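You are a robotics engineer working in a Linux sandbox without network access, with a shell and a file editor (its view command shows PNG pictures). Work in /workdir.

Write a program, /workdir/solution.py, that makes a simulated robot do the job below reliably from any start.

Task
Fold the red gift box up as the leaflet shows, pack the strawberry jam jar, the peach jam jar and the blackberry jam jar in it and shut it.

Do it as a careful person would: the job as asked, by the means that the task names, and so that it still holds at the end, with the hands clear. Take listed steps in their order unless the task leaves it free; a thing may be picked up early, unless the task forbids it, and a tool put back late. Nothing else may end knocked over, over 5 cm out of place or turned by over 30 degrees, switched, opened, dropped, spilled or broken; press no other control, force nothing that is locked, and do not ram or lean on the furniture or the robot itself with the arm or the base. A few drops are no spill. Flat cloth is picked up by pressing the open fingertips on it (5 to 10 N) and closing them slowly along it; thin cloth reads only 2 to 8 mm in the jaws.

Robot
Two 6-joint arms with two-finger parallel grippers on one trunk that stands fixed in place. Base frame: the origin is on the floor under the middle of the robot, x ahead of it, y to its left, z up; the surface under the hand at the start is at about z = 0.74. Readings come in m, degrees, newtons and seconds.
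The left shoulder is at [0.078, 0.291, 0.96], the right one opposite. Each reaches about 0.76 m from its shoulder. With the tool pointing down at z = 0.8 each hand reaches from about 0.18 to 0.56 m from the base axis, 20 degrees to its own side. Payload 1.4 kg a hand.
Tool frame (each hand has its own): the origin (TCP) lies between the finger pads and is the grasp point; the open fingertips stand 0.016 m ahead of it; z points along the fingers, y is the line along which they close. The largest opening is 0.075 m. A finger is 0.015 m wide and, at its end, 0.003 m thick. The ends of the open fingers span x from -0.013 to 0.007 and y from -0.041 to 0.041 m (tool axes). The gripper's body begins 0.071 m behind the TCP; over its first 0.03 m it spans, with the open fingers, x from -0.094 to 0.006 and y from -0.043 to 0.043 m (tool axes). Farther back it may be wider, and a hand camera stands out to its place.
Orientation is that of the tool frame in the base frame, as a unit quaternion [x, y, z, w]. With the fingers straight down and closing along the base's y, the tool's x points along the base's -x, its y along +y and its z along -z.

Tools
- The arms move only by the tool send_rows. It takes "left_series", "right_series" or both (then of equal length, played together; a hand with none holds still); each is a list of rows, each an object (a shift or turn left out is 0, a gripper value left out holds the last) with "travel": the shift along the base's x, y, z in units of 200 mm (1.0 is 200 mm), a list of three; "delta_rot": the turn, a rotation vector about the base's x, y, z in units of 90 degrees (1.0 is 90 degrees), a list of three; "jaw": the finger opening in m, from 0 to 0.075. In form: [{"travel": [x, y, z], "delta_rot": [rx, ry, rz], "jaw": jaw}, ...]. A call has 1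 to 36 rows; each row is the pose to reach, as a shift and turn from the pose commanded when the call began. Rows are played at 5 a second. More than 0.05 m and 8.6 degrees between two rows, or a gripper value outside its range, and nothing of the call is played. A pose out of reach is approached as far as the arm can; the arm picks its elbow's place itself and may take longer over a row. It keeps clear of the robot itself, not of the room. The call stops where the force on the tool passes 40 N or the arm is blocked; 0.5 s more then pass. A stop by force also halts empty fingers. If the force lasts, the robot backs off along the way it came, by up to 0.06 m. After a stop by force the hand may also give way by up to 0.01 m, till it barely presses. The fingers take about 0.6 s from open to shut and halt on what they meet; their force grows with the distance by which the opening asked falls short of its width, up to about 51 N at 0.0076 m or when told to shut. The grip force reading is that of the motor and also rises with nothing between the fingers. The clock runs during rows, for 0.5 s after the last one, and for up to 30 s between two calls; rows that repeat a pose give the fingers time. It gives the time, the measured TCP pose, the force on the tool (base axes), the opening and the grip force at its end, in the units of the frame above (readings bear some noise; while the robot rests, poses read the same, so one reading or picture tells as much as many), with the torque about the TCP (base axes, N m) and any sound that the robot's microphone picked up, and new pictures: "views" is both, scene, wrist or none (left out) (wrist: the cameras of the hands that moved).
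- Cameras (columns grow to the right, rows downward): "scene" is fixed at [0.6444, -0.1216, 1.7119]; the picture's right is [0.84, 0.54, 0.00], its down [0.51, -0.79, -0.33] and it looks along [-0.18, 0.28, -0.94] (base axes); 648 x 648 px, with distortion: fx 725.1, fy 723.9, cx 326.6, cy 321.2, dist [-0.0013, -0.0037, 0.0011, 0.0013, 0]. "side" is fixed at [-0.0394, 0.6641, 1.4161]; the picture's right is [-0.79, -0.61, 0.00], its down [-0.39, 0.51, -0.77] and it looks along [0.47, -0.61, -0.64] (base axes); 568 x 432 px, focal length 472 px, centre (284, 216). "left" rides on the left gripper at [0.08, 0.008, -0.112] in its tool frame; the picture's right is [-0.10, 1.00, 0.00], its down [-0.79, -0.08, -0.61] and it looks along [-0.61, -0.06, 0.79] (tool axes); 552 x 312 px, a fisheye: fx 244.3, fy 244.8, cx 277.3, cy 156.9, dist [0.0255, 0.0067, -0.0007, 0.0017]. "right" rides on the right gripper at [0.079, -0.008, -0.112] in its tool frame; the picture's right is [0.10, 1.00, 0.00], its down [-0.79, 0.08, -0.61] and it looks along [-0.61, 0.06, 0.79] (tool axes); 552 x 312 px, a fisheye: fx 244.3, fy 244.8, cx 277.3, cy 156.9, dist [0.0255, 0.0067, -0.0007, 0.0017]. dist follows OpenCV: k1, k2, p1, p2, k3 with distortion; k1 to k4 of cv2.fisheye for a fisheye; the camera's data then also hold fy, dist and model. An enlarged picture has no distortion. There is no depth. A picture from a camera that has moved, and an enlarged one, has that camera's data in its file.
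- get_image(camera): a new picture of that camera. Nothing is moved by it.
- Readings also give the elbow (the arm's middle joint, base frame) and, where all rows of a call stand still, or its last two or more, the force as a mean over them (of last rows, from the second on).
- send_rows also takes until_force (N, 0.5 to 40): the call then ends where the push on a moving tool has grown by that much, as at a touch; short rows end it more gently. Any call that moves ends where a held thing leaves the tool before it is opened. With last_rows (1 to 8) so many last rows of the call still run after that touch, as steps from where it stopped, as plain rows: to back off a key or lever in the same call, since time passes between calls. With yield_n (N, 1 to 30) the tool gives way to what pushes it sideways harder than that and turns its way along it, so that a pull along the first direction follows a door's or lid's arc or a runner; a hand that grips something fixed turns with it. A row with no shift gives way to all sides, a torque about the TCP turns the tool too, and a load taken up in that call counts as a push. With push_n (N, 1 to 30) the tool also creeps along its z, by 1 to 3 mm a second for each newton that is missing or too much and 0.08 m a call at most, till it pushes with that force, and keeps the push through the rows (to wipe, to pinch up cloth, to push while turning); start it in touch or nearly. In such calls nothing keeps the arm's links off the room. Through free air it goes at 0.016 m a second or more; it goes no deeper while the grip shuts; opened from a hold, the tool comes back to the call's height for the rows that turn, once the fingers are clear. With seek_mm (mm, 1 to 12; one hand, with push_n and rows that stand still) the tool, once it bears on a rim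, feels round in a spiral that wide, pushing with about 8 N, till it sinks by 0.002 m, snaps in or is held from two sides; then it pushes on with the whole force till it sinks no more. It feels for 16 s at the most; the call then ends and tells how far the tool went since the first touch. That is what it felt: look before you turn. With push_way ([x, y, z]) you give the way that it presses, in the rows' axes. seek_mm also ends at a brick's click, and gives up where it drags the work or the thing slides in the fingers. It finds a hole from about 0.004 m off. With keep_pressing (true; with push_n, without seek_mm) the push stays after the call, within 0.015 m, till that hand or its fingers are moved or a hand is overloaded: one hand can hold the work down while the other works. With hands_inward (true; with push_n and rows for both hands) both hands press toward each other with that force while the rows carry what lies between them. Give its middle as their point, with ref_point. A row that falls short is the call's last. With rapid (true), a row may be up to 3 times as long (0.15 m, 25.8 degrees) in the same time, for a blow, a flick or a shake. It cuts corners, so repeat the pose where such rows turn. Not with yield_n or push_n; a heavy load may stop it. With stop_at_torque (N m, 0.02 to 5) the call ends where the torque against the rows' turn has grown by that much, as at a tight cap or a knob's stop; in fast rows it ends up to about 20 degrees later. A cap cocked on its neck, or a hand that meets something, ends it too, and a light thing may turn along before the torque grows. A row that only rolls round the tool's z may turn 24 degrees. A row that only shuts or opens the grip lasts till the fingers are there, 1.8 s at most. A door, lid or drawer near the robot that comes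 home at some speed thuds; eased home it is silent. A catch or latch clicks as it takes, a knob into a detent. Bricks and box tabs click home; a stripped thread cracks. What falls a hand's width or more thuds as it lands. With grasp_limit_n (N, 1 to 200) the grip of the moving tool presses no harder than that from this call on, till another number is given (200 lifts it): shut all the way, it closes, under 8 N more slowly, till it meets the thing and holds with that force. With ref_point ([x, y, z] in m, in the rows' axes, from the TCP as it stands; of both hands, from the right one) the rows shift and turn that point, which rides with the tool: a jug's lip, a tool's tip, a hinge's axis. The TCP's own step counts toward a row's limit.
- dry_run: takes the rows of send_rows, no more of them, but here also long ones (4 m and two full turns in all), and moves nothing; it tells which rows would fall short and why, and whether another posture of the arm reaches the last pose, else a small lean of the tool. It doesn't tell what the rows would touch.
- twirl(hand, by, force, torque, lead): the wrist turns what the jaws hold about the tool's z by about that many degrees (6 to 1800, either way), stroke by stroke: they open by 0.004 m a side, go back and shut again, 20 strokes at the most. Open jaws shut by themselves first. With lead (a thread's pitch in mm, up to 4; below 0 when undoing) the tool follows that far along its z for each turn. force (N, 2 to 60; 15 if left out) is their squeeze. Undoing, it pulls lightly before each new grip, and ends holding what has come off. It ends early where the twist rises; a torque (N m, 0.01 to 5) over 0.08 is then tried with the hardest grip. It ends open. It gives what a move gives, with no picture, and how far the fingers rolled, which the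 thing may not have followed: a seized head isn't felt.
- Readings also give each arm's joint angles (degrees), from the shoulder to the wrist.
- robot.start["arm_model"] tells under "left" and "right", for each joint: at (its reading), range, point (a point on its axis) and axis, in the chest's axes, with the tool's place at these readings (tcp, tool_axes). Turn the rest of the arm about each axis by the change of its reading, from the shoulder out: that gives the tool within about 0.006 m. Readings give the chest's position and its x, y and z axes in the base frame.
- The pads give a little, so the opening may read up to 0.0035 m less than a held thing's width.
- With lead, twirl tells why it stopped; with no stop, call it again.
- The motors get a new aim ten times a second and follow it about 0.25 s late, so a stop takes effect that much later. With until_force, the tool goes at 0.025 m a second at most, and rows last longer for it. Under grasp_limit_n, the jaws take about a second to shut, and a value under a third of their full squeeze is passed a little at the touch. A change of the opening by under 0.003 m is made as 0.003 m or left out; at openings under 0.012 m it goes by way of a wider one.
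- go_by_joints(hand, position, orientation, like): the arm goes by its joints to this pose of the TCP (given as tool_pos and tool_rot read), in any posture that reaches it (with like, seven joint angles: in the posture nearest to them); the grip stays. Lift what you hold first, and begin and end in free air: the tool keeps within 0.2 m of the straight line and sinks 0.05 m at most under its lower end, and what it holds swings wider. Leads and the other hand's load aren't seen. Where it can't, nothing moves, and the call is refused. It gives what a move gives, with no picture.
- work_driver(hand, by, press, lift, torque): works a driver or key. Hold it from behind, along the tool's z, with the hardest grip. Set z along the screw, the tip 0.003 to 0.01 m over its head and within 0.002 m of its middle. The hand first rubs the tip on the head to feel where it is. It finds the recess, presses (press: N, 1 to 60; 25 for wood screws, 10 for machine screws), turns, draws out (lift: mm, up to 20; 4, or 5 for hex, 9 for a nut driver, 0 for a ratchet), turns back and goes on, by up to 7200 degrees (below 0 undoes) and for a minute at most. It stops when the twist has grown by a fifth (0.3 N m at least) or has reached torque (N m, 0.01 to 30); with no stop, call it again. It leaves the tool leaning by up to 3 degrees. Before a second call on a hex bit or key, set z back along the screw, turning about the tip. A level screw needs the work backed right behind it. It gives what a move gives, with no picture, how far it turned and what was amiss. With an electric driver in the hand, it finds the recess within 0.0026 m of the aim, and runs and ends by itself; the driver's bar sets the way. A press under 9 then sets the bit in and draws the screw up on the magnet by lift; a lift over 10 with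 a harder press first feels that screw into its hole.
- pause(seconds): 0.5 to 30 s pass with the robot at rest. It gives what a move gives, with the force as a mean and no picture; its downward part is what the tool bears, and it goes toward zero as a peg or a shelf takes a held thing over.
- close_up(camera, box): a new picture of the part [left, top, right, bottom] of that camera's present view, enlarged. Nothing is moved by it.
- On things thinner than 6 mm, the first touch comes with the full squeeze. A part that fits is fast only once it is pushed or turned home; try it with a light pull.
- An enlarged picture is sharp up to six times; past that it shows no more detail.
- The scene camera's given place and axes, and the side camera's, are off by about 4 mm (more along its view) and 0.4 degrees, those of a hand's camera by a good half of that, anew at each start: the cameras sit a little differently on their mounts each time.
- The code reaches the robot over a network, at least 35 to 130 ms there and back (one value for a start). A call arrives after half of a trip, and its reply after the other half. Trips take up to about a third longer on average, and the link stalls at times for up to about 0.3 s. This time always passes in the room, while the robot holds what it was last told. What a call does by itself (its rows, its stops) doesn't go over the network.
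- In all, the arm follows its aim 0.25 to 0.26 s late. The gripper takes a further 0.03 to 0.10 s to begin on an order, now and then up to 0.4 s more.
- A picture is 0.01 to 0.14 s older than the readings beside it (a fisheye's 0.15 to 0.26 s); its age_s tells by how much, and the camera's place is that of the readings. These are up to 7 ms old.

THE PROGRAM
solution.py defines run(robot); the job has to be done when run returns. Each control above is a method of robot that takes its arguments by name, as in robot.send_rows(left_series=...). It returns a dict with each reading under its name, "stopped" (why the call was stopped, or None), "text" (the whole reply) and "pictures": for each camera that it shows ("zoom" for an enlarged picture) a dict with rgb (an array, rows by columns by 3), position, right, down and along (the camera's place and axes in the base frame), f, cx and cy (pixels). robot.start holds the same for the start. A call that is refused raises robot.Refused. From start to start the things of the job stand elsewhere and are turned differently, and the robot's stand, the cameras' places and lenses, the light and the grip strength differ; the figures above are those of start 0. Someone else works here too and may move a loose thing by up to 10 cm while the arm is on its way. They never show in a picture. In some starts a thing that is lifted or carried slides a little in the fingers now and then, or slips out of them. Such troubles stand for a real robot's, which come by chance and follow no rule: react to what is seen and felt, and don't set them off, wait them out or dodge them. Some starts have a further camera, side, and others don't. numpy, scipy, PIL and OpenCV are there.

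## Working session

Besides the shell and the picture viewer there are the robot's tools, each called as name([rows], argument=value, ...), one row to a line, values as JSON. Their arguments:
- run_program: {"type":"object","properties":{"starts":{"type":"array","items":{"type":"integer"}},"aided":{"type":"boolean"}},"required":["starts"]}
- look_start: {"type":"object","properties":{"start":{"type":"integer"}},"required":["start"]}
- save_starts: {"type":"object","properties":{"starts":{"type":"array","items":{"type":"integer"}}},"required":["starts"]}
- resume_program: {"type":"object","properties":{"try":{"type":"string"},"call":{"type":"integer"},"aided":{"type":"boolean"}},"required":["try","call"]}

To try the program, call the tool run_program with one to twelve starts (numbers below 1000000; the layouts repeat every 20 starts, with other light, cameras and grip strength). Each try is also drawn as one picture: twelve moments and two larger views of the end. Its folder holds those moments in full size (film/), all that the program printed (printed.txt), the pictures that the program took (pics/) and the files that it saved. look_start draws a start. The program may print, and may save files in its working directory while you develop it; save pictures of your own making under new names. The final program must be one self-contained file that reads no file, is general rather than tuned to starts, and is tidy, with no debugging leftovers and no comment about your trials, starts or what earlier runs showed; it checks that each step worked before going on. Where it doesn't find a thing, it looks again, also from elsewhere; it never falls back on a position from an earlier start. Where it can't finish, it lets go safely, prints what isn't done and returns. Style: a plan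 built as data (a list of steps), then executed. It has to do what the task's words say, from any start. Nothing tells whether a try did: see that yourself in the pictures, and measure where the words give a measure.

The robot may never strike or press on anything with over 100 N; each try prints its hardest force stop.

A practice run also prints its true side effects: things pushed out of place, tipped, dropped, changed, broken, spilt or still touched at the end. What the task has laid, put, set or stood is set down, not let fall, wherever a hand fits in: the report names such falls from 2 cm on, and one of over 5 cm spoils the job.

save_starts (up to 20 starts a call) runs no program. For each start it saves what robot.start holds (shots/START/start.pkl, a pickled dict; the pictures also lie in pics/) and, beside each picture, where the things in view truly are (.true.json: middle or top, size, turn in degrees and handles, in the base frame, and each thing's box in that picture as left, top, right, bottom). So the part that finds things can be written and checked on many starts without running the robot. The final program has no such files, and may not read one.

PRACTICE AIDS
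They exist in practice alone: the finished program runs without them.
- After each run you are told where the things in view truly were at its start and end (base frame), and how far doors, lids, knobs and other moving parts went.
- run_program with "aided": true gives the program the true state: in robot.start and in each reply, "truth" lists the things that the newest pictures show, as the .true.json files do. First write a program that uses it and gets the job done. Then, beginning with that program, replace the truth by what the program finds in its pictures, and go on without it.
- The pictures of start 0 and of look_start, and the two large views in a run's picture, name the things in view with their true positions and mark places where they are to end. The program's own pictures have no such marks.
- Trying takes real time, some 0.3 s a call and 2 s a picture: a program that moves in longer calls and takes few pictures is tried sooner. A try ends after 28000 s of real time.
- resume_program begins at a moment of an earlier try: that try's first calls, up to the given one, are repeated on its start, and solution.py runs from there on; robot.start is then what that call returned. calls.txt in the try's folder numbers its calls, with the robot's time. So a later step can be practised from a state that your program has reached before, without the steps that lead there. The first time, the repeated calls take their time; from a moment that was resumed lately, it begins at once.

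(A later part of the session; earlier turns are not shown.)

```bash
cd /workdir; cat src/j_sides.py
```

```text
# ---------------------------------------------------------------- the side walls

UNROLLED = 52, 53, 60       # how the outer wall, its top and the inner wall stand when the tab has not caught


def side_axes(e, tilt, sweep):
    """Tool axes for work on a side wall: tilted outward, and reaching in from the front by sweep."""
    return rot(e * Y, tilt) @ lean(Y, sweep, -Y)


def outward(e, angle):
    """The direction that rises by an angle from pointing out of the box's end."""
    return np.array([e * cos(angle), 0, sin(angle)])


def scoop(e, outer, fold, tilt, lap, off=0):
    """The outer finger under the inner wall's free edge, lapping it by lap."""
    top = np.interp(fold, [20, 55], [0, 10])
    crease, along, normal = face('inner' + END[e], side_folds(e, outer, top, fold - top))
    R, up = side_axes(e, tilt, 15), outward(e, 90 - tilt)
    tip = crease + 58 * along - CARD / 2 * normal - lap * (up if up @ normal > 0 else along)
    return at(tip + off * outward(e, -tilt) - 12 * Y, R, fingertip(R, e * X, 60), jaw=60)


def deep_pinch(e, outer, slope, gap, beyond=0.5, off=0, down=0):
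    """The fingers astride the inner wall and the wall's top, their ends at the outer wall's top crease."""
    crease, along, _ = face('outer' + END[e], {'outer' + END[e]: outer})
    R = side_axes(e, 90 - slope, 23)
    tip = crease + 58.5 * along + beyond * outward(e, slope) + (CARD / 2 + off) * outward(e, slope - 90)
    return at(tip - 12 * Y, R, fingertip(R, e * X, max(gap, CARD), 6), -down * Z, gap)


def prop(e, outer, tilt, gap, lap, sweep=35, inward=0, down=0, jaw=None):
    """The outer fingertip on the outer wall, lap below its top."""
    crease, along, normal = face('outer' + END[e], {'outer' + END[e]: outer})
    R, up = side_axes(e, tilt, sweep), outward(e, 90 - tilt)
    tip = crease + 59 * along - CARD / 2 * normal - lap * (up if up @ normal > 0 else along)
    return at(tip - 9 * Y, R, fingertip(R, e * X, gap, 6), inward * normal - down * Z, gap if jaw is None else jaw)


def on_side(e, down=0, rock=0):
    """The rolled side wall in the fingers, which may be rocked inward."""
    return prop(e, 90 + rock, -rock, 9, 36, down=down, jaw=0)


def side_folds(e, outer, top, inner):
    return {'outer' + END[e]: outer, 'top' + END[e]: top, 'inner' + END[e]: inner}


def rising(e, outer):
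    """The open hand that pushes the outer wall up, with the inner wall between its fingers."""
    tilt, push = (np.interp(outer, [22, 30, 40, 55, 70, 80], values)
                  for values in ([23, 28, 38, 50, 58, 62], [0, 0, 0.5, 1, 2, 2.5]))
    return prop(e, outer, tilt, OPEN, 10, 25, push)


def before_roll(e, outer):
    aim = rising(e, max(outer - 3 * (outer > 25), 16))
    return Aim(shift(7 * outward(e, 23 - max(outer, 23))) @ aim.T @ shift(0, 0, 2), FREE, OPEN)


def crease_top(job, e):
    """Lift the side flap and crease it where the wall's top begins, so that it will roll over there."""
    def under_edge():
        outer = job.angles.get('outer' + END[e], 0)
        return scoop(e, outer, slope_of('inner' + END[e], job.angles) - outer - 4, 32, 16, off=5)
    hand = HAND_AT[e]
    clamp_front(job, -e)
    job.approach(hand, backed(under_edge(), 50))
    job.move(hand, [backed(under_edge(), 20)])
    job.rig.settle(hand)
    job.move(hand, [under_edge()], speed=8, rest=0)
    lifting = [scoop(e, outer, np.interp(outer, [0, 6], [32, 55]), 32, np.interp(outer, [0, 15], [17, 22]))
               for outer in (0, 3, 6, 15, 25, 40, 55, 70) if outer >= job.angles.get('outer' + END[e], 0)]
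    job.angles.update(side_folds(e, 21, 50, 18))
    job.move(hand, lifting, speed=10)
    job.move(hand, [scoop(e, 45, 35, 35, 30), deep_pinch(e, 42, 50, 60, 21, 3), deep_pinch(e, 42, 50, 60, off=2),
                    deep_pinch(e, 42, 48, 8, off=1)], speed=8)
    job.rig.settle(hand, 2)
    job.move(hand, [deep_pinch(e, 42, 46, 0)], rest=0)
    job.pinch(hand, 200)
    job.move(hand, [deep_pinch(e, outer, slope, 0, down=down) for outer, slope, down in
                    ((33, 65, 0.5), (20, 82, 1), (8, 95, 1.5), (2, 101, 1.5), (0, 105, 1.5))], speed=6, spin=4)
    job.move(hand, [deep_pinch(e, 30, 92, 0), prop(e, 28, 5, 30, 3, 23)], speed=8)
    job.move(hand, [backed(prop(e, 28, 5, 30, 3, 23), 85)], rest=0)


def roll_side(job, e):
    """Raise the outer wall and roll the inner one over the ears; keep hold of both."""
    hand, outer = HAND_AT[e], 'outer' + END[e]
    job.approach(hand, raised(backed(before_roll(e, job.angles[outer]), 45), 35))
    start, unrolled = before_roll(e, job.angles[outer]), prop(e, 52, 10, OPEN, 8)
    job.holds[hand] = Hold('side', [prop(e, 85, 5, 40, 25), unrolled, backed(unrolled, 70)], side_folds(e, *UNROLLED))
    job.move(hand, [backed(start, 40), start], speed=12, rest=0)
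    job.move(hand, [rising(e, angle) for angle in (22, 30, 40, 55, 70, 80, 88) if angle > job.angles[outer] - 8], speed=8)
    for tilt, gap, lap, sweep, inward, down in ((60, 46, 15, 28, 2.5, 2), (25, 46, 18, 35, 1.5, 2), (10, 43, 20, 37, 1, 1.5),
                                                (0, 30, 28, 36, 0, 1), (0, 20, 33, 35, 0, 0)):
        job.move(hand, [prop(e, 89, tilt, gap, lap, sweep, inward, down)], speed=4, rest=1)
        tip = apply(job.tool(hand), fingertip(side_axes(e, 0, 0), e * X, gap, 6))
        expect(job.arms[hand].gap < gap + 5 and tip[2] < 59, 'the inner wall does not roll over')


def squeeze_side(job, e):
    """Squeeze the inner wall flat against the ears; rock it to and fro while its tab catches on the base."""
    hand = HAND_AT[e]
    for _ in range(4):
        job.move(hand, [on_side(e, rock=7)], speed=4, grasp_limit_n=200)
        if job.arms[hand].gap < 10.5:
            break
        job.move(hand, [on_side(e)], speed=4)


def lock_side(job, e, clicks):
    """Draw the inner wall down in a light grip until its tab clicks into the slot; keep hold of it."""
    hand = HAND_AT[e]
    for (grip, down), rock in product(((7, 11), (4, 13), (10, 15), (6, 15)), (7, 0)):
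        if rock and job.rig.clicks == clicks:
            squeeze_side(job, e)
            job.pinch(hand, grip, 6, 14)
        if job.rig.clicks == clicks:
            job.move(hand, [on_side(e, down, rock)], speed=4, rest=4)
    expect(job.rig.clicks > clicks, 'the tab did not click')
    job.holds[hand] = Hold('side')
    note_locked(job, e)
    job.release(hand, 7)
    job.move(hand, [on_side(e)._replace(jaw=None)], speed=8)
    job.pinch(hand, 22, 6, 14)
    job.move(hand, [on_side(e, 8)], speed=4, rest=0)


def note_locked(job, e):
    folds = {**side_folds(e, 90, 84, 96), 'front': 89, 'back': 89, 'front ear' + END[e]: 90, 'back ear' + END[e]: 90}
    job.angles.update(folds)
    job.locked |= set(folds)


def is_locked(job, e):
    """Whether a side wall has clicked, or is seen to stay rolled in with no hand on it."""
    outer = 'outer' + END[e]
    if HAND_AT[e] not in job.holds and min(job.seen.get(outer, 0), job.angles[outer]) > 82:
        note_locked(job, e)
    return outer in job.locked


def on_lid_edge(e, back, lid, gap=0, pull=0, down=0):
    """The fingers astride a flat wing, their ends on the lid; they do not follow a lid that leans far back."""
    T, askew = frames({'back': back, 'lid': lid})['lid'], max(76 - back - lid, 0) * (gap > 0)
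    R = rot(X, back + lid + askew - 90) @ lean(-e * X, 65, e * X)
    return at(apply(T, (e * 62, 144, CARD / 2 - askew / 3)), R, TIP - 6 * X, T[:3, :3] @ [0, -down, pull], gap + askew)


def lid_hold(job, e):
    """The hold on the lid, which is left where the lid will stay by itself."""
    back = 89 if job.locked else 74
    way_out = [on_lid_edge(e, back, 0), on_lid_edge(e, back, 0, 40)]
    return Hold('lid', [*way_out, backed(way_out[-1], 92)], {'back': back, 'lid': 0})


def hold_lid(job, e):
    """Pinch the lid from one side, stand it and the back wall upright, and hold the box down by it."""
    def astride(gap=44):
        return on_lid_edge(e, job.angles['back'], job.angles['lid'], gap)
    hand = HAND_AT[e]
    stand_by(job, -e)
    job.approach(hand, backed(astride(), 80))
    job.holds[hand] = lid_hold(job, e)
    job.move(hand, [backed(astride(), 72), astride()], speed=12, rest=0)
    back = max(job.angles['back'], 76 - job.angles['lid'])
    job.angles['back'] = back
    job.move(hand, [astride(14)], speed=7)
    job.pinch(hand, 30)
    lid, pull = (0, 0) if job.locked else (2, 1.5)
    job.move(hand, [on_lid_edge(e, back + t * (90 - back), lid, 0, t * pull, 6) for t in (0.2, 0.4, 0.6, 0.8, 1)], speed=6)
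    job.angles.update(back=88, lid=2 * lid)


def build_side(job, e):
    """Roll a side wall in and lock it.  The first locks only with the front wall upright and the back wall held so."""
    other, first, clicks = HAND_AT[-e], not job.locked, job.rig.clicks
    if job.angles['front'] < 84 if first else job.holding(other) != 'side':
        clamp_front(job, -e)
    if first:
        hold_lid(job, -e)
    roll_side(job, e)
    lock_side(job, e, clicks)
    if first:
        job.holds[other] = lid_hold(job, -e)


def check_sides(job):
    """See that the side walls stay in with no hand on them."""
    for e in END:
        job.let_go(HAND_AT[e])
        job.seen.update(side_folds(e, *UNROLLED))
    job.locked.clear()
    job.look()
    standing = [e for e in END if job.angles['outer' + END[e]] > 76]
    for e in standing:
        note_locked(job, e)
    expect(len(standing) == 2, 'a side wall has come open again')
```

```bash
cd /workdir; sed -n 213,352p runs/093_start202/log.txt | cut -c1-330
```

```text
## 4 crease the left side flap [394. 201. -89.]
309 570s approach/travel l(-204,-23,61) e(2,0,-1) g60.1
   LOOK 311 [ 0.2 -0.2 -0.4] 0.89 innerR:19-17 topR:43+15 calls 2
312 572s action/crease_top l(-192,-16,37) e(-1,-0,0) g60.1
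313 574s action/crease_top l(-181,-13,21) e(0,-2,1) g60.1
314 578s action/crease_top l(-70,-11,109) e(-3,1,0) g60.1 outerL=65 topL=11 innerL=52
315 583s action/crease_top l(-138,-7,42) e(-3,1,-2) g7.6 front=90 outerL=38 topL=-1 innerL=19
316 584s crease_top/settle l(-138,-7,42) e(-2,1,-2) g7.6
317 585s crease_top/settle l(-137,-8,42) e(-1,1,-1) g7.6 innerL=18
318 586s action/crease_top l(-137,-7,43) e(-0,1,0) g2.2 S53 outerL=42 topL=0 innerL=4
319 588s crease_top/pinch l(-137,-8,43) e(-0,0,0) g2.2 S52
320 592s action/crease_top l(-149,-8,9) e(1,0,5) g2.2 S54 outerL=3 topL=93 innerL=8
321 595s action/crease_top l(-134,-6,28) e(-4,-1,-0) g30.2 outerL=20 topL=48 innerL=20
322 596s action/crease_top l(-134,-32,107) e(2,6,1) g30.2 outerL=23
   LOOK 324 [0.1 0.2 0.2] 0.84 innerR:19-20 topR:43+17 calls 2
MARK  325 598.5
## 5 roll the left side wall in and lock it [395. 200. -90.]
326 601s stand_by/travel l(-214,10,149) e(0,1,-1) g30.2
327 602s let_go/release r(50,-46,34) e(1,1,-0) g2.5 S53
328 604s let_go/release r(50,-46,34) e(2,0,-0) g27.4 front=85
329 605s approach/let_go r(76,-45,81) e(-1,1,1) g27.4
330 609s approach/travel r(141,114,103) e(5,2,-4) g62.6
   LOOK 332 [0.1 0.2 0.3] 0.76 innerR:19-19 topR:43+17 calls 2
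333 612s build_side/hold_lid r(64,102,73) e(-0,-3,-1) g62.6
334 614s build_side/hold_lid r(63,83,90) e(-0,1,-0) g13.7 back=66 box -3,-8,-3,0,0
335 616s hold_lid/pinch r(63,74,93) e(-2,-0,3) g2.2 S32 back=70 lid=6 box -1,-4,-0,2,1
336 619s build_side/hold_lid r(62,47,97) e(-3,-4,4) g2.2 S33 back=88 lid=4 box -0,-6,1,1,1
337 622s approach/travel l(-132,-14,100) e(0,-0,-0) g74.5 outerL=22 box -0,-6,1,1,1
   LOOK 339 [-1.  -0.1 -0.2] 0.74 innerR:19-18 back earR:86+6 calls 2
340 625s build_side/roll_side l(-116,-3,29) e(-1,-2,-1) g74.5 frontearL=91
341 628s build_side/roll_side l(-81,-6,82) e(0,-3,-3) g74.9 outerL=84 backearL=89 wingL=-1
342 630s build_side/roll_side l(-84,-4,63) e(2,-4,-4) g46.1 outerL=89 box 2,-2,1,1,0
343 633s build_side/roll_side l(-72,-7,53) e(3,-4,-3) g46.1 outerL=90 topL=70 innerL=28 backearL=90 box 2,-1,0,1,0
344 634s build_side/roll_side l(-72,-6,45) e(3,-3,-3) g43.2 topL=82 innerL=34 box 2,-1,0,1,0
345 636s build_side/roll_side l(-77,-4,36) e(3,-1,-0) g29.9 frontearL=90 topL=97 innerL=48 box 2,-1,0,0,0
346 637s build_side/roll_side l(-82,-3,34) e(3,-0,3) g20.2 innerL=62 box 2,-1,0,0,0
347 639s lock_side/squeeze_side l(-83,-4,34) e(5,2,7) g18.7 S53 r(0,-4,1) frontearL=94 topL=89 innerL=73 backearL=96 box 3,1,-1,0,0
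348 640s lock_side/squeeze_side l(-88,-4,34) e(3,3,6) g8.6 S53 frontearL=89 topL=69 innerL=111 backearL=89 box 3,2,-1,0,0
349 642s lock_side/squeeze_side l(-88,-4,34) e(-0,3,7) g9.7 S54 topL=75 innerL=106 box 3,2,-1,0,0
350 643s lock_side/pinch l(-88,-4,34) e(-1,3,7) g11.5 S7 topL=79 innerL=101 box 3,2,-1,0,0
   !! {'heard': 'click'}
351 646s build_side/lock_side l(-89,-2,33) e(-1,5,6) g11.5 S8 innerL=100 box 3,2,-1,0,0
352 647s lock_side/release l(-89,-4,31) e(-0,-1,-2) g11.5 S8 front=87 box 3,2,-1,1,0
353 649s lock_side/release l(-90,-0,35) e(-1,2,2) g18.4 front=88 innerL=100 box 3,2,-1,1,0
354 650s build_side/lock_side l(-91,-3,32) e(-0,5,4) g18.4 box 3,2,-1,1,0
355 652s lock_side/pinch l(-88,-2,32) e(3,4,4) g9.0 S21 topL=80 box 3,1,-1,1,0
356 654s build_side/lock_side l(-88,-1,33) e(2,5,5) g9.0 S22 box 3,1,-1,0,0
MARK  357 654.7
## 5 roll the right side wall in and lock it [388. 201. -89.]
358 659s approach/let_go r(145,51,132) e(1,1,-0) g40.0 box 3,1,-1,1,0
359 663s approach/travel r(129,-22,101) e(1,-2,-3) g74.9 box 3,2,-1,1,0
362 666s build_side/roll_side r(113,-5,29) e(1,-2,-3) g74.9 outerR=27 box 2,1,-1,1,0
363 670s build_side/roll_side r(90,-6,75) e(8,-1,-10) g75.2 r(-0,-3,0) outerR=68 topR=36 innerR=22 box -2,2,0,0,0
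364 672s build_side/roll_side r(112,-4,52) e(13,-2,-15) g57.6 S52 r(-1,-3,0) outerR=35 topR=-11 innerR=113 box -15,-0,-1,0,0
TROUBLE the inner wall does not roll over build_side/roll_side/expect
367 677s recover/let_go r(116,-42,106) e(-0,1,0) g74.9 topL=81 topR=9 innerR=64 box -15,-0,-1,0,0
368 679s let_go/release l(-87,-3,32) e(-2,0,-1) g9.4 S22 box -15,3,-1,1,0
369 680s let_go/release l(-88,0,34) e(-2,4,1) g34.2 innerL=98 back=89 box -14,4,0,0,0
370 682s recover/let_go l(-84,-31,78) e(0,5,1) g34.2 box -14,4,0,0,0
   LOOK 372 [-0.6  0.2 -0.2] 0.88 innerR:64-20 topR:9+20 calls 2
UNFINISHED {'front': 89, 'tuck': 19, 'back': 89, 'lid': 3, 'innerR': 45, 'innerL': 96, 'back earR': 86, 'front earR': 92, 'outerR': 31, 'topR': 29, 'back earL': 90, 'front earL': 90, 'outerL': 91, 'topL': 84}
MARK  373 684.0
## 5 roll the right side wall in and lock it [394. 215. -89.]
374 687s stand_by/travel r(215,9,150) e(1,0,-1) g74.9 lid=2
375 692s approach/travel l(-77,-48,95) e(-0,-0,0) g30.2
   LOOK 377 [-0.4  0.6 -0.2] 0.83 innerR:64-16 calls 2
378 694s clamp_front/take l(-72,-47,65) e(-1,-0,1) g30.2
379 696s clamp_front/take l(-54,-47,35) e(-2,-1,1) g30.2
380 699s take/pinch l(-52,-46,32) e(1,0,-2) g2.5 S33 front=89
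381 700s build_side/clamp_front l(-51,-47,33) e(1,-1,-1) g2.5 S53
382 703s approach/travel r(133,-21,104) e(1,-0,-2) g74.9 outerR=32
   LOOK 384 [-0.3  0.4 -0.1] 0.73 innerR:64-12 topR:9+13 calls 2
385 706s build_side/roll_side r(112,-6,34) e(0,-3,-2) g74.9 front=90
386 709s build_side/roll_side r(82,-5,77) e(3,-4,-8) g74.9 outerR=82 backearR=88
387 711s build_side/roll_side r(86,-8,59) e(1,-3,-8) g46.4 outerR=86 topR=10
388 714s build_side/roll_side r(75,-9,50) e(1,-4,-5) g45.7 outerR=87 topR=28 innerR=82
389 716s build_side/roll_side r(72,-9,44) e(-1,-4,-4) g41.8 outerR=90 topR=33 backearR=90 innerR=89
390 717s build_side/roll_side r(78,-6,35) e(-1,-2,-1) g28.4 topR=43 innerR=104
391 718s build_side/roll_side r(83,-6,35) e(-1,-1,4) g19.1 topR=46 innerR=115
392 720s lock_side/squeeze_side r(88,-7,34) e(1,3,7) g9.7 S53 frontearR=90 topR=57 innerR=122 box -3,3,2,1,1
393 722s lock_side/pinch r(88,-6,33) e(1,2,6) g11.2 S7 topR=60 innerR=120 box -3,3,1,1,0
394 724s build_side/lock_side r(88,-4,31) e(1,3,4) g11.2 S8 box -3,2,1,0,0
   !! {'stopped': 'stopped in row 5 (right hand): the held thing left the tool; the commanded pose is now the measured one', 'stopped in row 5 (right hand)': 'the held thing left the tool; the commanded pose is now the measured one'}
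396 727s build_side/lock_side l(-51,-47,33) e(-0,0,-1) g2.5 S53 box -2,2,1,1,0
397 729s build_side/lock_side r(87,-8,16) e(-2,-1,-12) g9.4 S4 box -2,2,1,0,0
397 729s build_side/lock_side r(87,-8,16) e(-2,-1,-12) g9.4 S4 box -2,2,1,0,0
398 731s lock_side/squeeze_side r(87,-9,24) e(1,-0,-4) g9.0 S53 topR=64 innerR=116 box -2,3,1,5,3
399 732s lock_side/pinch r(87,-8,23) e(1,-0,-4) g9.7 S7 box -2,3,1,5,3
400 735s build_side/lock_side r(88,-8,15) e(1,-3,-12) g11.5 S8 box -3,1,0,0,0
401 736s build_side/lock_side r(87,-4,10) e(-3,-1,-18) g8.6 S23 topR=62 innerR=117 box -3,-0,-1,1,0
402 739s lock_side/squeeze_side r(87,-5,18) e(-0,-0,-9) g8.6 S52 topR=64 innerR=116 box -3,1,0,5,3
403 740s lock_side/pinch r(87,-5,19) e(-0,0,-9) g9.4 S14 box -3,1,0,5,3
404 743s build_side/lock_side r(88,-4,11) e(1,-3,-17) g10.4 S12 r(-3,2,-3) topR=65 innerR=114 box -3,-1,-1,1,0
405 745s build_side/lock_side r(87,-3,10) e(-4,-2,-18) g9.4 S6 box -3,-1,-1,0,0
406 747s lock_side/squeeze_side r(87,-5,16) e(-0,-1,-12) g8.6 S53 r(-3,3,-2) topR=68 innerR=112 box -3,-0,0,4,2
407 749s lock_side/pinch r(87,-5,16) e(0,-0,-11) g9.4 S10 box -3,1,0,5,2
408 752s build_side/lock_side r(88,-5,9) e(1,-3,-18) g11.2 S7 r(-3,2,-3) box -3,-1,-1,0,0
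409 753s build_side/lock_side r(86,-2,7) e(-5,-3,-21) g10.1 S1 topR=70 innerR=110 box -3,-2,-2,0,0
TROUBLE the tab did not click build_side/lock_side/expect
412 757s recover/let_go r(104,-38,105) e(-0,1,-0) g74.9 frontearR=88 outerR=52 topR=34 innerR=70 box -3,-2,-2,1,0
413 759s let_go/release l(-51,-46,32) e(0,0,-1) g2.5 S53 box -3,-2,-2,1,0
414 760s let_go/release l(-52,-46,32) e(-0,1,-1) g27.4 box -3,-2,-2,0,0
415 762s recover/let_go l(-78,-42,78) e(1,4,-2) g27.4 box -3,-2,-2,0,0
   LOOK 417 [0.4 0.9 0.4] 0.85 innerR:70-13 topR:34+13 calls 2
UNFINISHED {'front': 90, 'tuck': 19, 'back': 89, 'lid': 2, 'innerR': 57, 'innerL': 96, 'back earR': 87, 'front earR': 93, 'outerR': 52, 'topR': 47, 'back earL': 90, 'front earL': 90, 'outerL': 91, 'topL': 84}
MARK  418 763.7
## 5 roll the right side wall in and lock it [392. 217. -90.]
420 767s stand_by/travel r(217,13,150) e(3,1,0) g74.9
422 769s approach/travel l(-76,-46,94) e(-0,1,-0) g30.2
425 771s clamp_front/take l(-69,-46,65) e(0,2,1) g30.2
426 773s clamp_front/take l(-52,-48,34) e(-2,-1,0) g30.2
427 776s take/pinch l(-52,-46,33) e(-1,-1,-1) g2.5 S32 box -1,-2,0,1,1
428 777s build_side/clamp_front l(-51,-47,33) e(-0,-2,-1) g2.5 S53 box -1,-2,0,0,0
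429 780s approach/travel r(134,-19,125) e(-1,1,0) g74.9 box -1,-2,0,0,0
   LOOK 431 [ 0.3  0.3 -0. ] 0.75 innerR:70-13 topR:34+13 calls 2
432 783s build_side/roll_side r(105,-2,62) e(1,0,1) g74.9 backearR=86
433 785s build_side/roll_side r(79,-5,83) e(-1,-3,-2) g74.9 frontearR=89 outerR=88 backearR=89
434 788s build_side/roll_side r(85,-9,58) e(0,-4,-9) g46.1 outerR=87
435 790s build_side/roll_side r(77,-11,47) e(3,-6,-8) g46.1 outerR=83 topR=39 innerR=76
436 792s build_side/roll_side r(73,-11,42) e(1,-6,-6) g42.1 outerR=87 topR=43 innerR=83
437 793s build_side/roll_side r(80,-8,34) e(1,-3,-2) g28.1 outerR=89 topR=51 innerR=99
438 794s build_side/roll_side r(84,-6,32) e(-1,-1,2) g19.1 outerR=90 topR=56 innerR=107
439 796s lock_side/squeeze_side r(87,-8,35) e(0,3,7) g9.4 S53 topR=64 innerR=116 box -2,4,2,3,2
440 798s lock_side/pinch r(87,-6,34) e(1,2,6) g10.8 S7 box -2,3,1,2,1
441 800s build_side/lock_side r(87,-6,30) e(1,2,3) g11.2 S10 box -2,2,1,0,0
   !! {'stopped': 'stopped in row 5 (right hand): the held thing left the tool; the commanded pose is now the measured one', 'stopped in row 5 (right hand)': 'the held thing left the tool; the commanded pose is now the measured one'}
443 803s build_side/lock_side l(-52,-46,33) e(-2,-1,-1) g2.5 S53 topR=67 innerR=113 box -2,2,1,0,0
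444 804s build_side/lock_side r(87,-8,17) e(-3,-0,-11) g9.4 S3 box -2,2,1,0,0
444 804s build_side/lock_side r(87,-8,17) e(-3,-0,-11) g9.4 S3 box -2,2,1,0,0
445 806s lock_side/squeeze_side r(87,-9,23) e(0,-1,-4) g9.0 S53 topR=70 innerR=110 box -2,2,1,4,2
446 808s lock_side/pinch r(87,-9,23) e(0,-1,-4) g10.1 S5 box -2,2,1,4,2
   !! {'right hand out of reach, approached as far as the arm can': 'row 6 (row 6: the arm would meet the other arm; short by 0.009 m and 1.0 degrees)'}
448 810s build_side/lock_side r(88,-9,16) e(-1,3,3) g11.5 S7 box -2,1,0,0,0
TROUBLE right hand out of reach, approached as far as the arm can build_side/lock_side/move/move/play/play
451 814s recover/let_go r(102,-45,106) e(-1,-0,1) g74.9 frontearR=88 outerR=52 topR=35 innerR=70 box -2,1,0,0,0
452 815s let_go/release l(-52,-46,33) e(-0,0,0) g2.5 S53 box -3,1,0,1,0
453 817s let_go/release l(-53,-46,33) e(-1,1,0) g27.4 box -3,1,0,0,0
454 818s recover/let_go l(-81,-41,80) e(-1,4,-1) g27.4 box -3,1,0,0,0
   LOOK 456 [ 0.4  0.5 -0.3] 0.85 innerR:70-14 topR:35+14 calls 2
UNFINISHED {'front': 91, 'tuck': 19, 'back': 89, 'lid': 2, 'innerR': 56, 'innerL': 96, 'back earR': 87, 'front earR': 93, 'outerR': 52, 'topR': 49, 'back earL': 90, 'front earL': 90, 'outerL': 91, 'topL': 84}
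```

```bash
cd /workdir; cat src/i_walls.py; cat src/y_plan.py
```

```text
# ---------------------------------------------------------------- the long walls

# For each flap: where along its crease it is taken, and the fingers' opening before and after they meet its edge.
Span = namedtuple('Span', 'along before after')
SPANS = {'front': Span(-25, 68, 54.5), 'tuck': Span(8, 62, 49.5), 'innerL': Span(-5, 72, 57.5), 'innerR': Span(-5, 72, 57.5)}


def on_crease(panel, roll, height, gap, inset, press=0, jaw=None):
    """One fingertip inset inside a flat flap's crease, the other beyond its free edge, rolled about the first."""
    crease, out, _ = face(panel, FLAT)
    sweep, camera = (27, -Y) if 'inner' in panel else (0, -X)
    level = lean(-camera, sweep, camera)
    spot = crease * [1, 1, 0] - inset * out - SPANS[panel].along * camera + height * Z
    return at(spot, rot(np.cross(out, Z), roll) @ level, fingertip(level, -out, gap, 6 * (sweep > 0)),
              -press * Z, gap if jaw is None else jaw)


def span_flap(job, hand, panel):
    """Press the open fingertips down across a flat flap and shut them on its edge, so that one ends at the crease."""
    _, gap, wanted = SPANS[panel]
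    inset = 3.4 if panel == 'tuck' else 4.6
    for goes_left in (3, 2, 1, 0):
        job.approach(hand, on_crease(panel, -3.2, 60, gap, inset))
        job.move(hand, [on_crease(panel, -3.2, 10, gap, inset)])
        job.rig.settle(hand)
        down = on_crease(panel, -3.2, 4, gap, inset)
        middle = at(np.zeros(3), down.T[:3, :3], TIP + 6 * X * ('inner' in panel), -15 * Z)
        job.move(hand, [down, down._replace(push=middle.push)], speed=2)
        job.rig.grip(hand, 0, 7, rows=5)
        held = job.rig.grip(hand, 0, 10, rows=3)
        if abs(held - wanted) < 3.2 or not goes_left:
            return held
        inset += np.clip((wanted - held) / 2.5, -2.5, 2.5) * (held > 35)
        job.release(hand, 8)
        job.move(hand, [raised(down, 25)._replace(jaw=None)], rest=0)


def lift_flap(job, panel):
    """Bend a flat flap up far enough that a finger will fit under it.

    One finger presses beside the crease, the other squeezes the free edge, and the hand rolls.
    """
    hand, (crease, out, _) = 'left', face(panel, FLAT)
    held = span_flap(job, hand, panel)
    job.angles.setdefault(panel, 0)
    tool = job.tool(hand)
    inset = (crease - apply(tool, fingertip(tool[:3, :3], -out, held))) @ out
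    for roll in (0, 5, 11, 18, 28, 40, 55):
        job.move(hand, [on_crease(panel, roll, 4 + 2 * sin(roll), held, inset, 15, 0)], spin=3, rest=0,
                 grasp_limit_n=min(10 + roll / 7, 13))
        if job.arms[hand].gap < max(held - 13, 30):
            break
    job.move(hand, [on_crease(panel, roll, 8, held, inset, 0, 0)], speed=3, rest=0, grasp_limit_n=10)
    job.rig.grip(hand, OPEN)
    job.move(hand, [on_crease(panel, 0.8 * roll, 40, OPEN, -8), on_crease(panel, 0.4 * roll, 85, OPEN, -8)], rest=0)
    job.angles[panel] = job.seen[panel] = 22 if roll > 45 else 6
    job.look()


def is_lifted(job, panel):
    return slope_of(panel, job.angles) > 12


class Pinch(namedtuple('Pinch', 'panel x reach upright')):
    """A grip on a flap, at x along the box and reach from the crease; upright is the tool's axes when it stands."""

    def aim(self, angles, down=0, slope=None, off=0, jaw=0):
        crease, along, normal = face(self.panel, angles)
        slope = slope_of(self.panel, angles) if slope is None else slope
        return at(crease + self.x * X + self.reach * along + off * normal,
                  rot(PANELS[self.panel].axis, slope - 90) @ self.upright, np.zeros(3), -down * Z, jaw)

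    def astride(self, angles):
        slope = slope_of(self.panel, angles)
        return self.aim(angles, slope=max(slope, 40), off=1.3 * (slope < 40), jaw=20 if slope < 40 else 30)

    def over(self, angles):
        return raised(backed(self.astride(angles), 48), 20)

    def take(self, job, hand):
        """Get the fingers round the flap and shut them; one that lies low is first lifted to 40 degrees."""
        job.approach(hand, self.over(job.angles))
        astride, low = self.astride(job.angles), 40 - slope_of(self.panel, job.angles)
        job.holds[hand] = Hold(self.panel)
        job.move(hand, [backed(astride, 45), backed(astride, 35)])
        job.rig.settle(hand)
        job.move(hand, [astride], speed=8, rest=0)
        if low > 0:
            job.angles[self.panel] += low
            job.move(hand, [self.aim(job.angles, off=-2.6, jaw=12), self.aim(job.angles, jaw=12)], speed=5)
        job.pinch(hand, 30)


FRONT_PINCH = Pinch('front', 30, 50.6, lean(X, 25, -X))
TUCK_PINCH = Pinch('tuck', 8, 43.6, lean(X, 42, -X))
CLAMPS = {e: Pinch('front', 60 * e, 46, lean(-e * X, 32, e * X)) for e in END}


def raise_front(job):
    """Fold the front wall so far past upright that it springs back to upright; keep hold of it."""
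    def swing(start, end, force):
        job.move(hand, [FRONT_PINCH.aim({'front': angle}, np.interp(angle, [90, 128, 148], [2, 4, force]))
                        for angle in np.linspace(start, end, 12)], spin=4, rest=3)
        expect(job.arms[hand].gap > 1.2, 'the front wall slipped out of the fingers')
    hand = 'left'
    FRONT_PINCH.take(job, hand)
    for farthest, force in ((156, 23), (157, 24), (158, 25)):
        swing(job.angles['front'], farthest, force)
        swing(140, 91, 4)
        job.release(hand)
        job.angles['front'] = 86
        job.look()
        job.move(hand, [FRONT_PINCH.aim(job.angles, jaw=12)], speed=8)
        job.pinch(hand, 30)
        if job.angles['front'] > 85:
            break
    job.angles['front'] = 78
    job.move(hand, [FRONT_PINCH.aim(job.angles)], spin=4, rest=0)


def on_base(height, press=0):
    return at(np.array([80, 7, height]), lean(Y, 38, -X), force=-press * Z, jaw=0)


def back_shape(angle):
    """How lid and tuck flap give while the back wall is raised by them."""
    return {'back': angle, 'lid': np.interp(angle, [0, 15, 100, 143], [0, 11, 6, 0]),
            'tuck': np.interp(angle, [0, 15, 50, 100, 143], [40, 30, 25, 5, 8])}


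def raise_back(job):
    """Fold the back wall over by the tuck flap while the other hand holds the base down; keep hold of the flap."""
    hand = 'left'
    job.approach('right', on_base(75))
    job.holds['right'] = Hold('base', [on_base(8), backed(on_base(8), 110)])
    job.move('right', [on_base(10)])
    job.move('right', [on_base(5.8), on_base(5.8, 9)], speed=3)
    TUCK_PINCH.take(job, hand)
    rising = [TUCK_PINCH.aim(back_shape(angle)) for angle in np.linspace(job.angles.get('back', 0), 102, 28)]
    job.angles.update(back_shape(104))
    job.move(hand, [*rising, TUCK_PINCH.aim(job.angles, 5)], spin=4)
    expect(job.arms[hand].gap > 1.2, 'the tuck flap slipped out of the fingers')
    job.park('right')
    job.move(hand, [TUCK_PINCH.aim(back_shape(angle), 4) for angle in np.linspace(106, 150, 14)], spin=4)
    job.angles.update(back=78, lid=1, tuck=22)
    job.move(hand, [*(TUCK_PINCH.aim(back_shape(angle)) for angle in np.linspace(143, 105, 6)),
                    TUCK_PINCH.aim(job.angles)], spin=4, rest=0)


def clamp_front(job, e):
    """Have one hand pinch the front wall near an end, stand it upright and hold the box down by it."""
    hand, clamp = HAND_AT[e], CLAMPS[e]
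    if job.holding(hand) != 'front':
        stand_by(job, -e)
        clamp.take(job, hand)
    if not job.arms[hand].row.push.any():
        job.move(hand, [clamp.aim(job.angles, 4), clamp.aim({'front': 90}, 8)], speed=4, grasp_limit_n=200)
    job.angles['front'] = 90


def bring(job, station):
    """Get the box to a station: by pushes while it is flat, later by the hold on it or by its front wall."""
    def ease(hand, pinch):
        return job.ease(hand, [placed(B, aim) for B in (job.B, on_table(*goal))
                               for aim in (pinch.over(job.angles), pinch.aim(job.angles))])
    goal, job.home = job.choose_place(station), None
    holders = [hand for hand in job.holds if job.holding(hand) in ('front', 'tuck', 'side')]
    if job.angles.get('front', 0) < 50:
        push_blank(job, goal)
        job.park('right')
    else:
        grips = [('left', FRONT_PINCH), ('left', CLAMPS[-1])] + [('right', CLAMPS[1])] * (not job.jar)
        hand, pinch = (holders[-1], None) if holders else max(grips, key=lambda grip: ease(*grip))
        job.park(OTHER[hand])
        if pinch:
            pinch.take(job, hand)
        job.carry(hand, goal)
        job.let_go(hand)
    job.look()
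    expect(norm((place_of(job.B) - goal) * [1, 0.7, 2.6]) < 40 or job.room_for_work(station, job.B, -5) > -5,
           'the box did not get to where it is wanted')
    job.home = station.place, job.B


def is_brought(job, station):
    """Whether the box has been brought to a station, and is still about there or has room enough where it is."""
    if not station or not job.home or (job.home[0] != station.place).any():
        return not station
    return all(np.less(apart(job.home[1], job.B), (28, 11))) or job.room_for_work(station, job.B, 0) > 0


def stand_by(job, e):
    """Have a hand wait off its end of the box."""
    job.let_go(HAND_AT[e])
    job.travel(HAND_AT[e], placed(job.B, at(np.array([e * 215, 10, 150]), lean((-e, 0.5), 20, (e * 0.7, -1)))))


# ---------------------------------------------------------------- the ears

def on_ear(e, wall, angle, wall_angle=None):
    """The shut fingertips on the outside of an ear that is folded by angle; before it if the angle is 0."""
    def way(azimuth):
        return np.array([-e * cos(azimuth), sin(azimuth), 0])
    if wall == 'back':
        f, lead, slope = 1, 38, np.interp(angle, [0, 40, 90, 130, 165], [80, 88, 80, 64, 56])
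        azimuth, camera, tilt = (np.interp(angle, [0, 20, 50, 80, 120, 170], values) for values in (
            [15, 28, 40, 45, 48, 48], [275, 283, 295, 295, 270, 245], [57, 57, 55, 55, 55, 53]))
    else:
        f, lead, slope = -1, 22, 88
        azimuth, camera, tilt = np.interp(angle, [90, 160], [5, -22]), *((185, 45) if e > 0 else (355, 30))
    ear = f'{wall} ear{END[e]}'
    T = frames({wall: wall_angle or slope, ear: angle})[ear]
    spot = apply(T, (e * (87.4 + np.interp(angle, [70, 130], [26, 31])), f * 73.6, CARD / 2))
    spot += -T[:3, 2] * np.interp(angle, [110, 170], [5, 2]) if angle else [0, f * lead, 2]
    push = np.interp(angle, [0, 5, 20, 150, 175], [0, 1, 2.3, 2.3, 1])
    return at(spot, lean(way(azimuth), tilt, way(camera)), force=push * T[:3, 2], jaw=0)


def fold_ear(job, e, wall):
    """Sweep an ear round until it lies against its wall, so that it springs back square."""
    hand, f = HAND_AT[e], 1 if wall == 'back' else -1
    clamp_front(job, -e)
    job.approach(hand, placed(shift(35 * e, 12 * f, 35), on_ear(e, wall, 0, job.angles[wall])))
    job.move(hand, [on_ear(e, wall, 0, job.angles[wall])])
    job.angles[f'{wall} ear{END[e]}'] = 90
    sweep = [on_ear(e, wall, angle) for angle in np.linspace(5, 177 - 5 * f, 12)]
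    job.move(hand, sweep, speed=8)
    R = sweep[-1].T[:3, :3]
    job.move(hand, [at(np.array(spot), R) for spot in ((66 * e, 14 * f, 38), (76 * e, 4 * f, 66), (130 * e, 0, 90))],
             rest=0)
    if wall == 'back':
        job.angles['back'] = 60


# ---------------------------------------------------------------- the plan

def uses(hand, *aims):
    return [(hand, aim) for aim in aims]


def crease_uses(panel):
    return uses('left', *(on_crease(panel, roll, height, SPANS[panel].before, 4.6, press) for roll, height, press in (
        (-3, 60, 0), (-3, 4, 0), (5, 4, 15), (25, 4, 15), (55, 6, 15))))


def pinch_uses(pinch, shapes):
    return uses('left', pinch.over({pinch.panel: 20}), pinch.astride({pinch.panel: 20}), *map(pinch.aim, shapes))


def end_uses(e):
    """The poses of the hand that folds the ears and creases the flap at one end, and of the one that holds."""
    ears = [on_ear(e, wall, angle) for wall in ('front', 'back') for angle in (0, 50, 90, 130, 175)]
    return uses(HAND_AT[-e], CLAMPS[-e].aim({'front': 90}), CLAMPS[-e].over({'front': 80})) + uses(
        HAND_AT[e], *ears, on_ear(e, 'back', 0, 60), scoop(e, 0, 20, 32, 16, 5), backed(scoop(e, 0, 20, 32, 16, 5), 50),
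        scoop(e, 70, 55, 32, 22), deep_pinch(e, 42, 50, 60), deep_pinch(e, 0, 105, 0))


def roll_uses(e):
    start = before_roll(e, 22)
    return uses(HAND_AT[e], raised(backed(start, 45), 35), start, rising(e, 88), on_side(e, rock=7), on_side(e, 14))


WALLS_UP = {'front': 85, 'back': 80, 'tuck': 20}
BUILT = {**lid_shape(0, 15), 'front': 90, **{name + end: 90 for name in ('front ear', 'back ear', 'outer', 'top', 'inner') for end in 'LR'}}

FOR_FRONT = Station(np.array([375, 220, -5]), FLAT, crease_uses('front') + pinch_uses(
    FRONT_PINCH, [{'front': angle} for angle in (90, 120, 146)]))
FOR_BACK = Station(np.array([385, 160, -24]), {'front': 83}, crease_uses('tuck') + uses(
    'right', on_base(6), on_base(75)) + pinch_uses(TUCK_PINCH, map(back_shape, (30, 65, 100, 125, 150))))
FOR_FLAPS = Station(np.array([375, 225, -90]), WALLS_UP, crease_uses('innerL') + crease_uses('innerR') + uses(
    'left', TUCK_PINCH.aim(WALLS_UP)) + end_uses(1))
FOR_SIDES = Station(np.array([388, 202, -89]), {**WALLS_UP, 'outerR': 22, 'topR': 46, 'innerR': 17},
                    end_uses(-1) + roll_uses(-1) + roll_uses(1) + uses(
    'right', backed(on_lid_edge(1, 56, 2, 44), 80), on_lid_edge(1, 56, 2, 44), on_lid_edge(1, 74, 2),
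    on_lid_edge(1, 90, 2)))
FOR_JARS = Station(np.array([385, 100, -90]), BUILT, uses('right', on_side(1), *(
    aim for x in SLOTS.values() for aim in into_box(x, 0, 20 if x > 20 else 30)[::4])))
FOR_LID = Station(np.array([420, 130, -80]), BUILT, [
    (HAND_AT[e], aim) for e in END for aim in (
        backed(before_wing(e, BUILT), 45), on_wing(e, BUILT, 90, 46), on_wing(e, BUILT, 172, 8),
        EDGES[e].over(BUILT), EDGES[e].aim(BUILT))] + uses(
    'right', EDGES[1].aim(lid_shape(10, 98)), backed(EDGES[1].aim(lid_shape(10, 98)), 45)) + uses(
    'left', raised(wedged(10, 98, -12), 40), wedged(60, 125, 30), on_lid(89, -18, 56)))

# A step is done with the box at its station.  It is finished when its check says so (without one: when it has
# run to its end) and its folds are at least so far.
Step = namedtuple('Step', 'what action arguments folds check station', defaults=((), {}, None, None))
SIDES = {-1: 'left', 1: 'right'}


def at_station(station, *steps):
    return [step._replace(station=station) for step in steps]


def lifting(what, panel):
    return Step(f'lift the {what} off the table', lift_flap, (panel,), check=is_lifted)


def end_steps(e):
    return [*(Step(f'fold the {SIDES[e]} {wall} ear in', fold_ear, (e, wall), {f'{wall} ear{END[e]}': 76})
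              for wall in ('back', 'front')),
            Step(f'crease the {SIDES[e]} side flap', crease_top, (e,), {'outer' + END[e]: 8})]


def jar_steps(name):
    return [Step(f'take the {name} jam jar', take_jar, (name,), check=is_taken),
            Step(f'stand the {name} jam jar in the box', set_jar, (name,), check=is_packed)]


# The plan, in stages.  Within a stage, a step that has come undone is done again.
PLAN = [
    [Step('find the blank and the jars', survey),
     *(Step(f'calibrate the {hand} arm', calibrate, (hand,)) for hand in HANDS[::-1])],
    at_station(FOR_FRONT, lifting('front wall', 'front'), Step('fold the front wall up', raise_front, (), {'front': 55})),
    at_station(FOR_BACK, lifting('tuck flap', 'tuck'), Step('fold the back wall up', raise_back, (), {'back': 50})),
    at_station(FOR_FLAPS, *(lifting(f'{SIDES[e]} side flap', 'inner' + END[e]) for e in (1, -1)), *end_steps(1)),
    at_station(FOR_SIDES, *end_steps(-1)),
    at_station(FOR_SIDES, *(Step(f'roll the {SIDES[e]} side wall in and lock it', build_side, (e,), check=is_locked)
                            for e in END)) + at_station(FOR_JARS, Step('see that the side walls hold', check_sides)),
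    at_station(FOR_JARS, *(step for name in SLOTS for step in jar_steps(name))),
    at_station(FOR_LID, *(Step(f'fold the {SIDES[e]} lid wing', fold_wing, (e,), {'wing' + END[e]: 84}) for e in (1, -1))),
    [Step('tuck the lid in', shut_lid, check=is_tucked, station=FOR_LID), Step('press the lid home', press_lid, check=is_shut)],
    [Step('take the hands away and check the box', finish)],
]
TRIES = 5


def is_finished(job, step):
    ran = step.check(job, *step.arguments) if step.check else step.what in job.done
    return ran and all(job.angles.get(name, 0) >= least for name, least in step.folds.items())


def perform(job, step):
    job.done.discard(step.what)
    try:
        step.action(job, *step.arguments)
        if step.folds and job.working not in job.holds:
            job.look()
        job.done.add(step.what)
    except (Trouble, job.robot.Refused) as trouble:
        print(f'Could not {step.what}: {trouble}.')
        job.recover()
        if isinstance(trouble, Cramped) and step.station:
            job.shunned.append(place_of(job.B))
            job.home = None


def work_through(job, stage):
    """Do the first unfinished step of a stage until none is left; gives the steps that could not be done."""
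    tries, job.shunned = Counter(), []
    while left := [k for k, step in enumerate(stage) if not is_finished(job, step)]:
        step = stage[left[0]]
        if not is_brought(job, step.station):
            step = Step('move the box to where the hands can work on it', bring, (step.station,))
        tries[left[0], step.what] += 1
        if tries[left[0], step.what] > TRIES:
            break
        job.so_far_so_good = lambda: (all(is_finished(job, earlier) for earlier in stage[:left[0]])
                                      and is_brought(job, step.station))
        perform(job, step)
    return [stage[k] for k in left]


def give_up(job, steps):
    with suppress(Trouble):
        put_back(job)
    job.recover()
    for hand in HANDS:
        with suppress(Trouble):
            job.park(hand)
    print('Not done:', '; '.join(dict.fromkeys(step.what for step in steps)) + '.')


def run(robot):
    job = Job(robot)
    for number, stage in enumerate(PLAN):
        if left := work_through(job, stage):
            return give_up(job, left + [step for later in PLAN[number + 1:] for step in later])
    print('The box is folded, packed and shut.')
```

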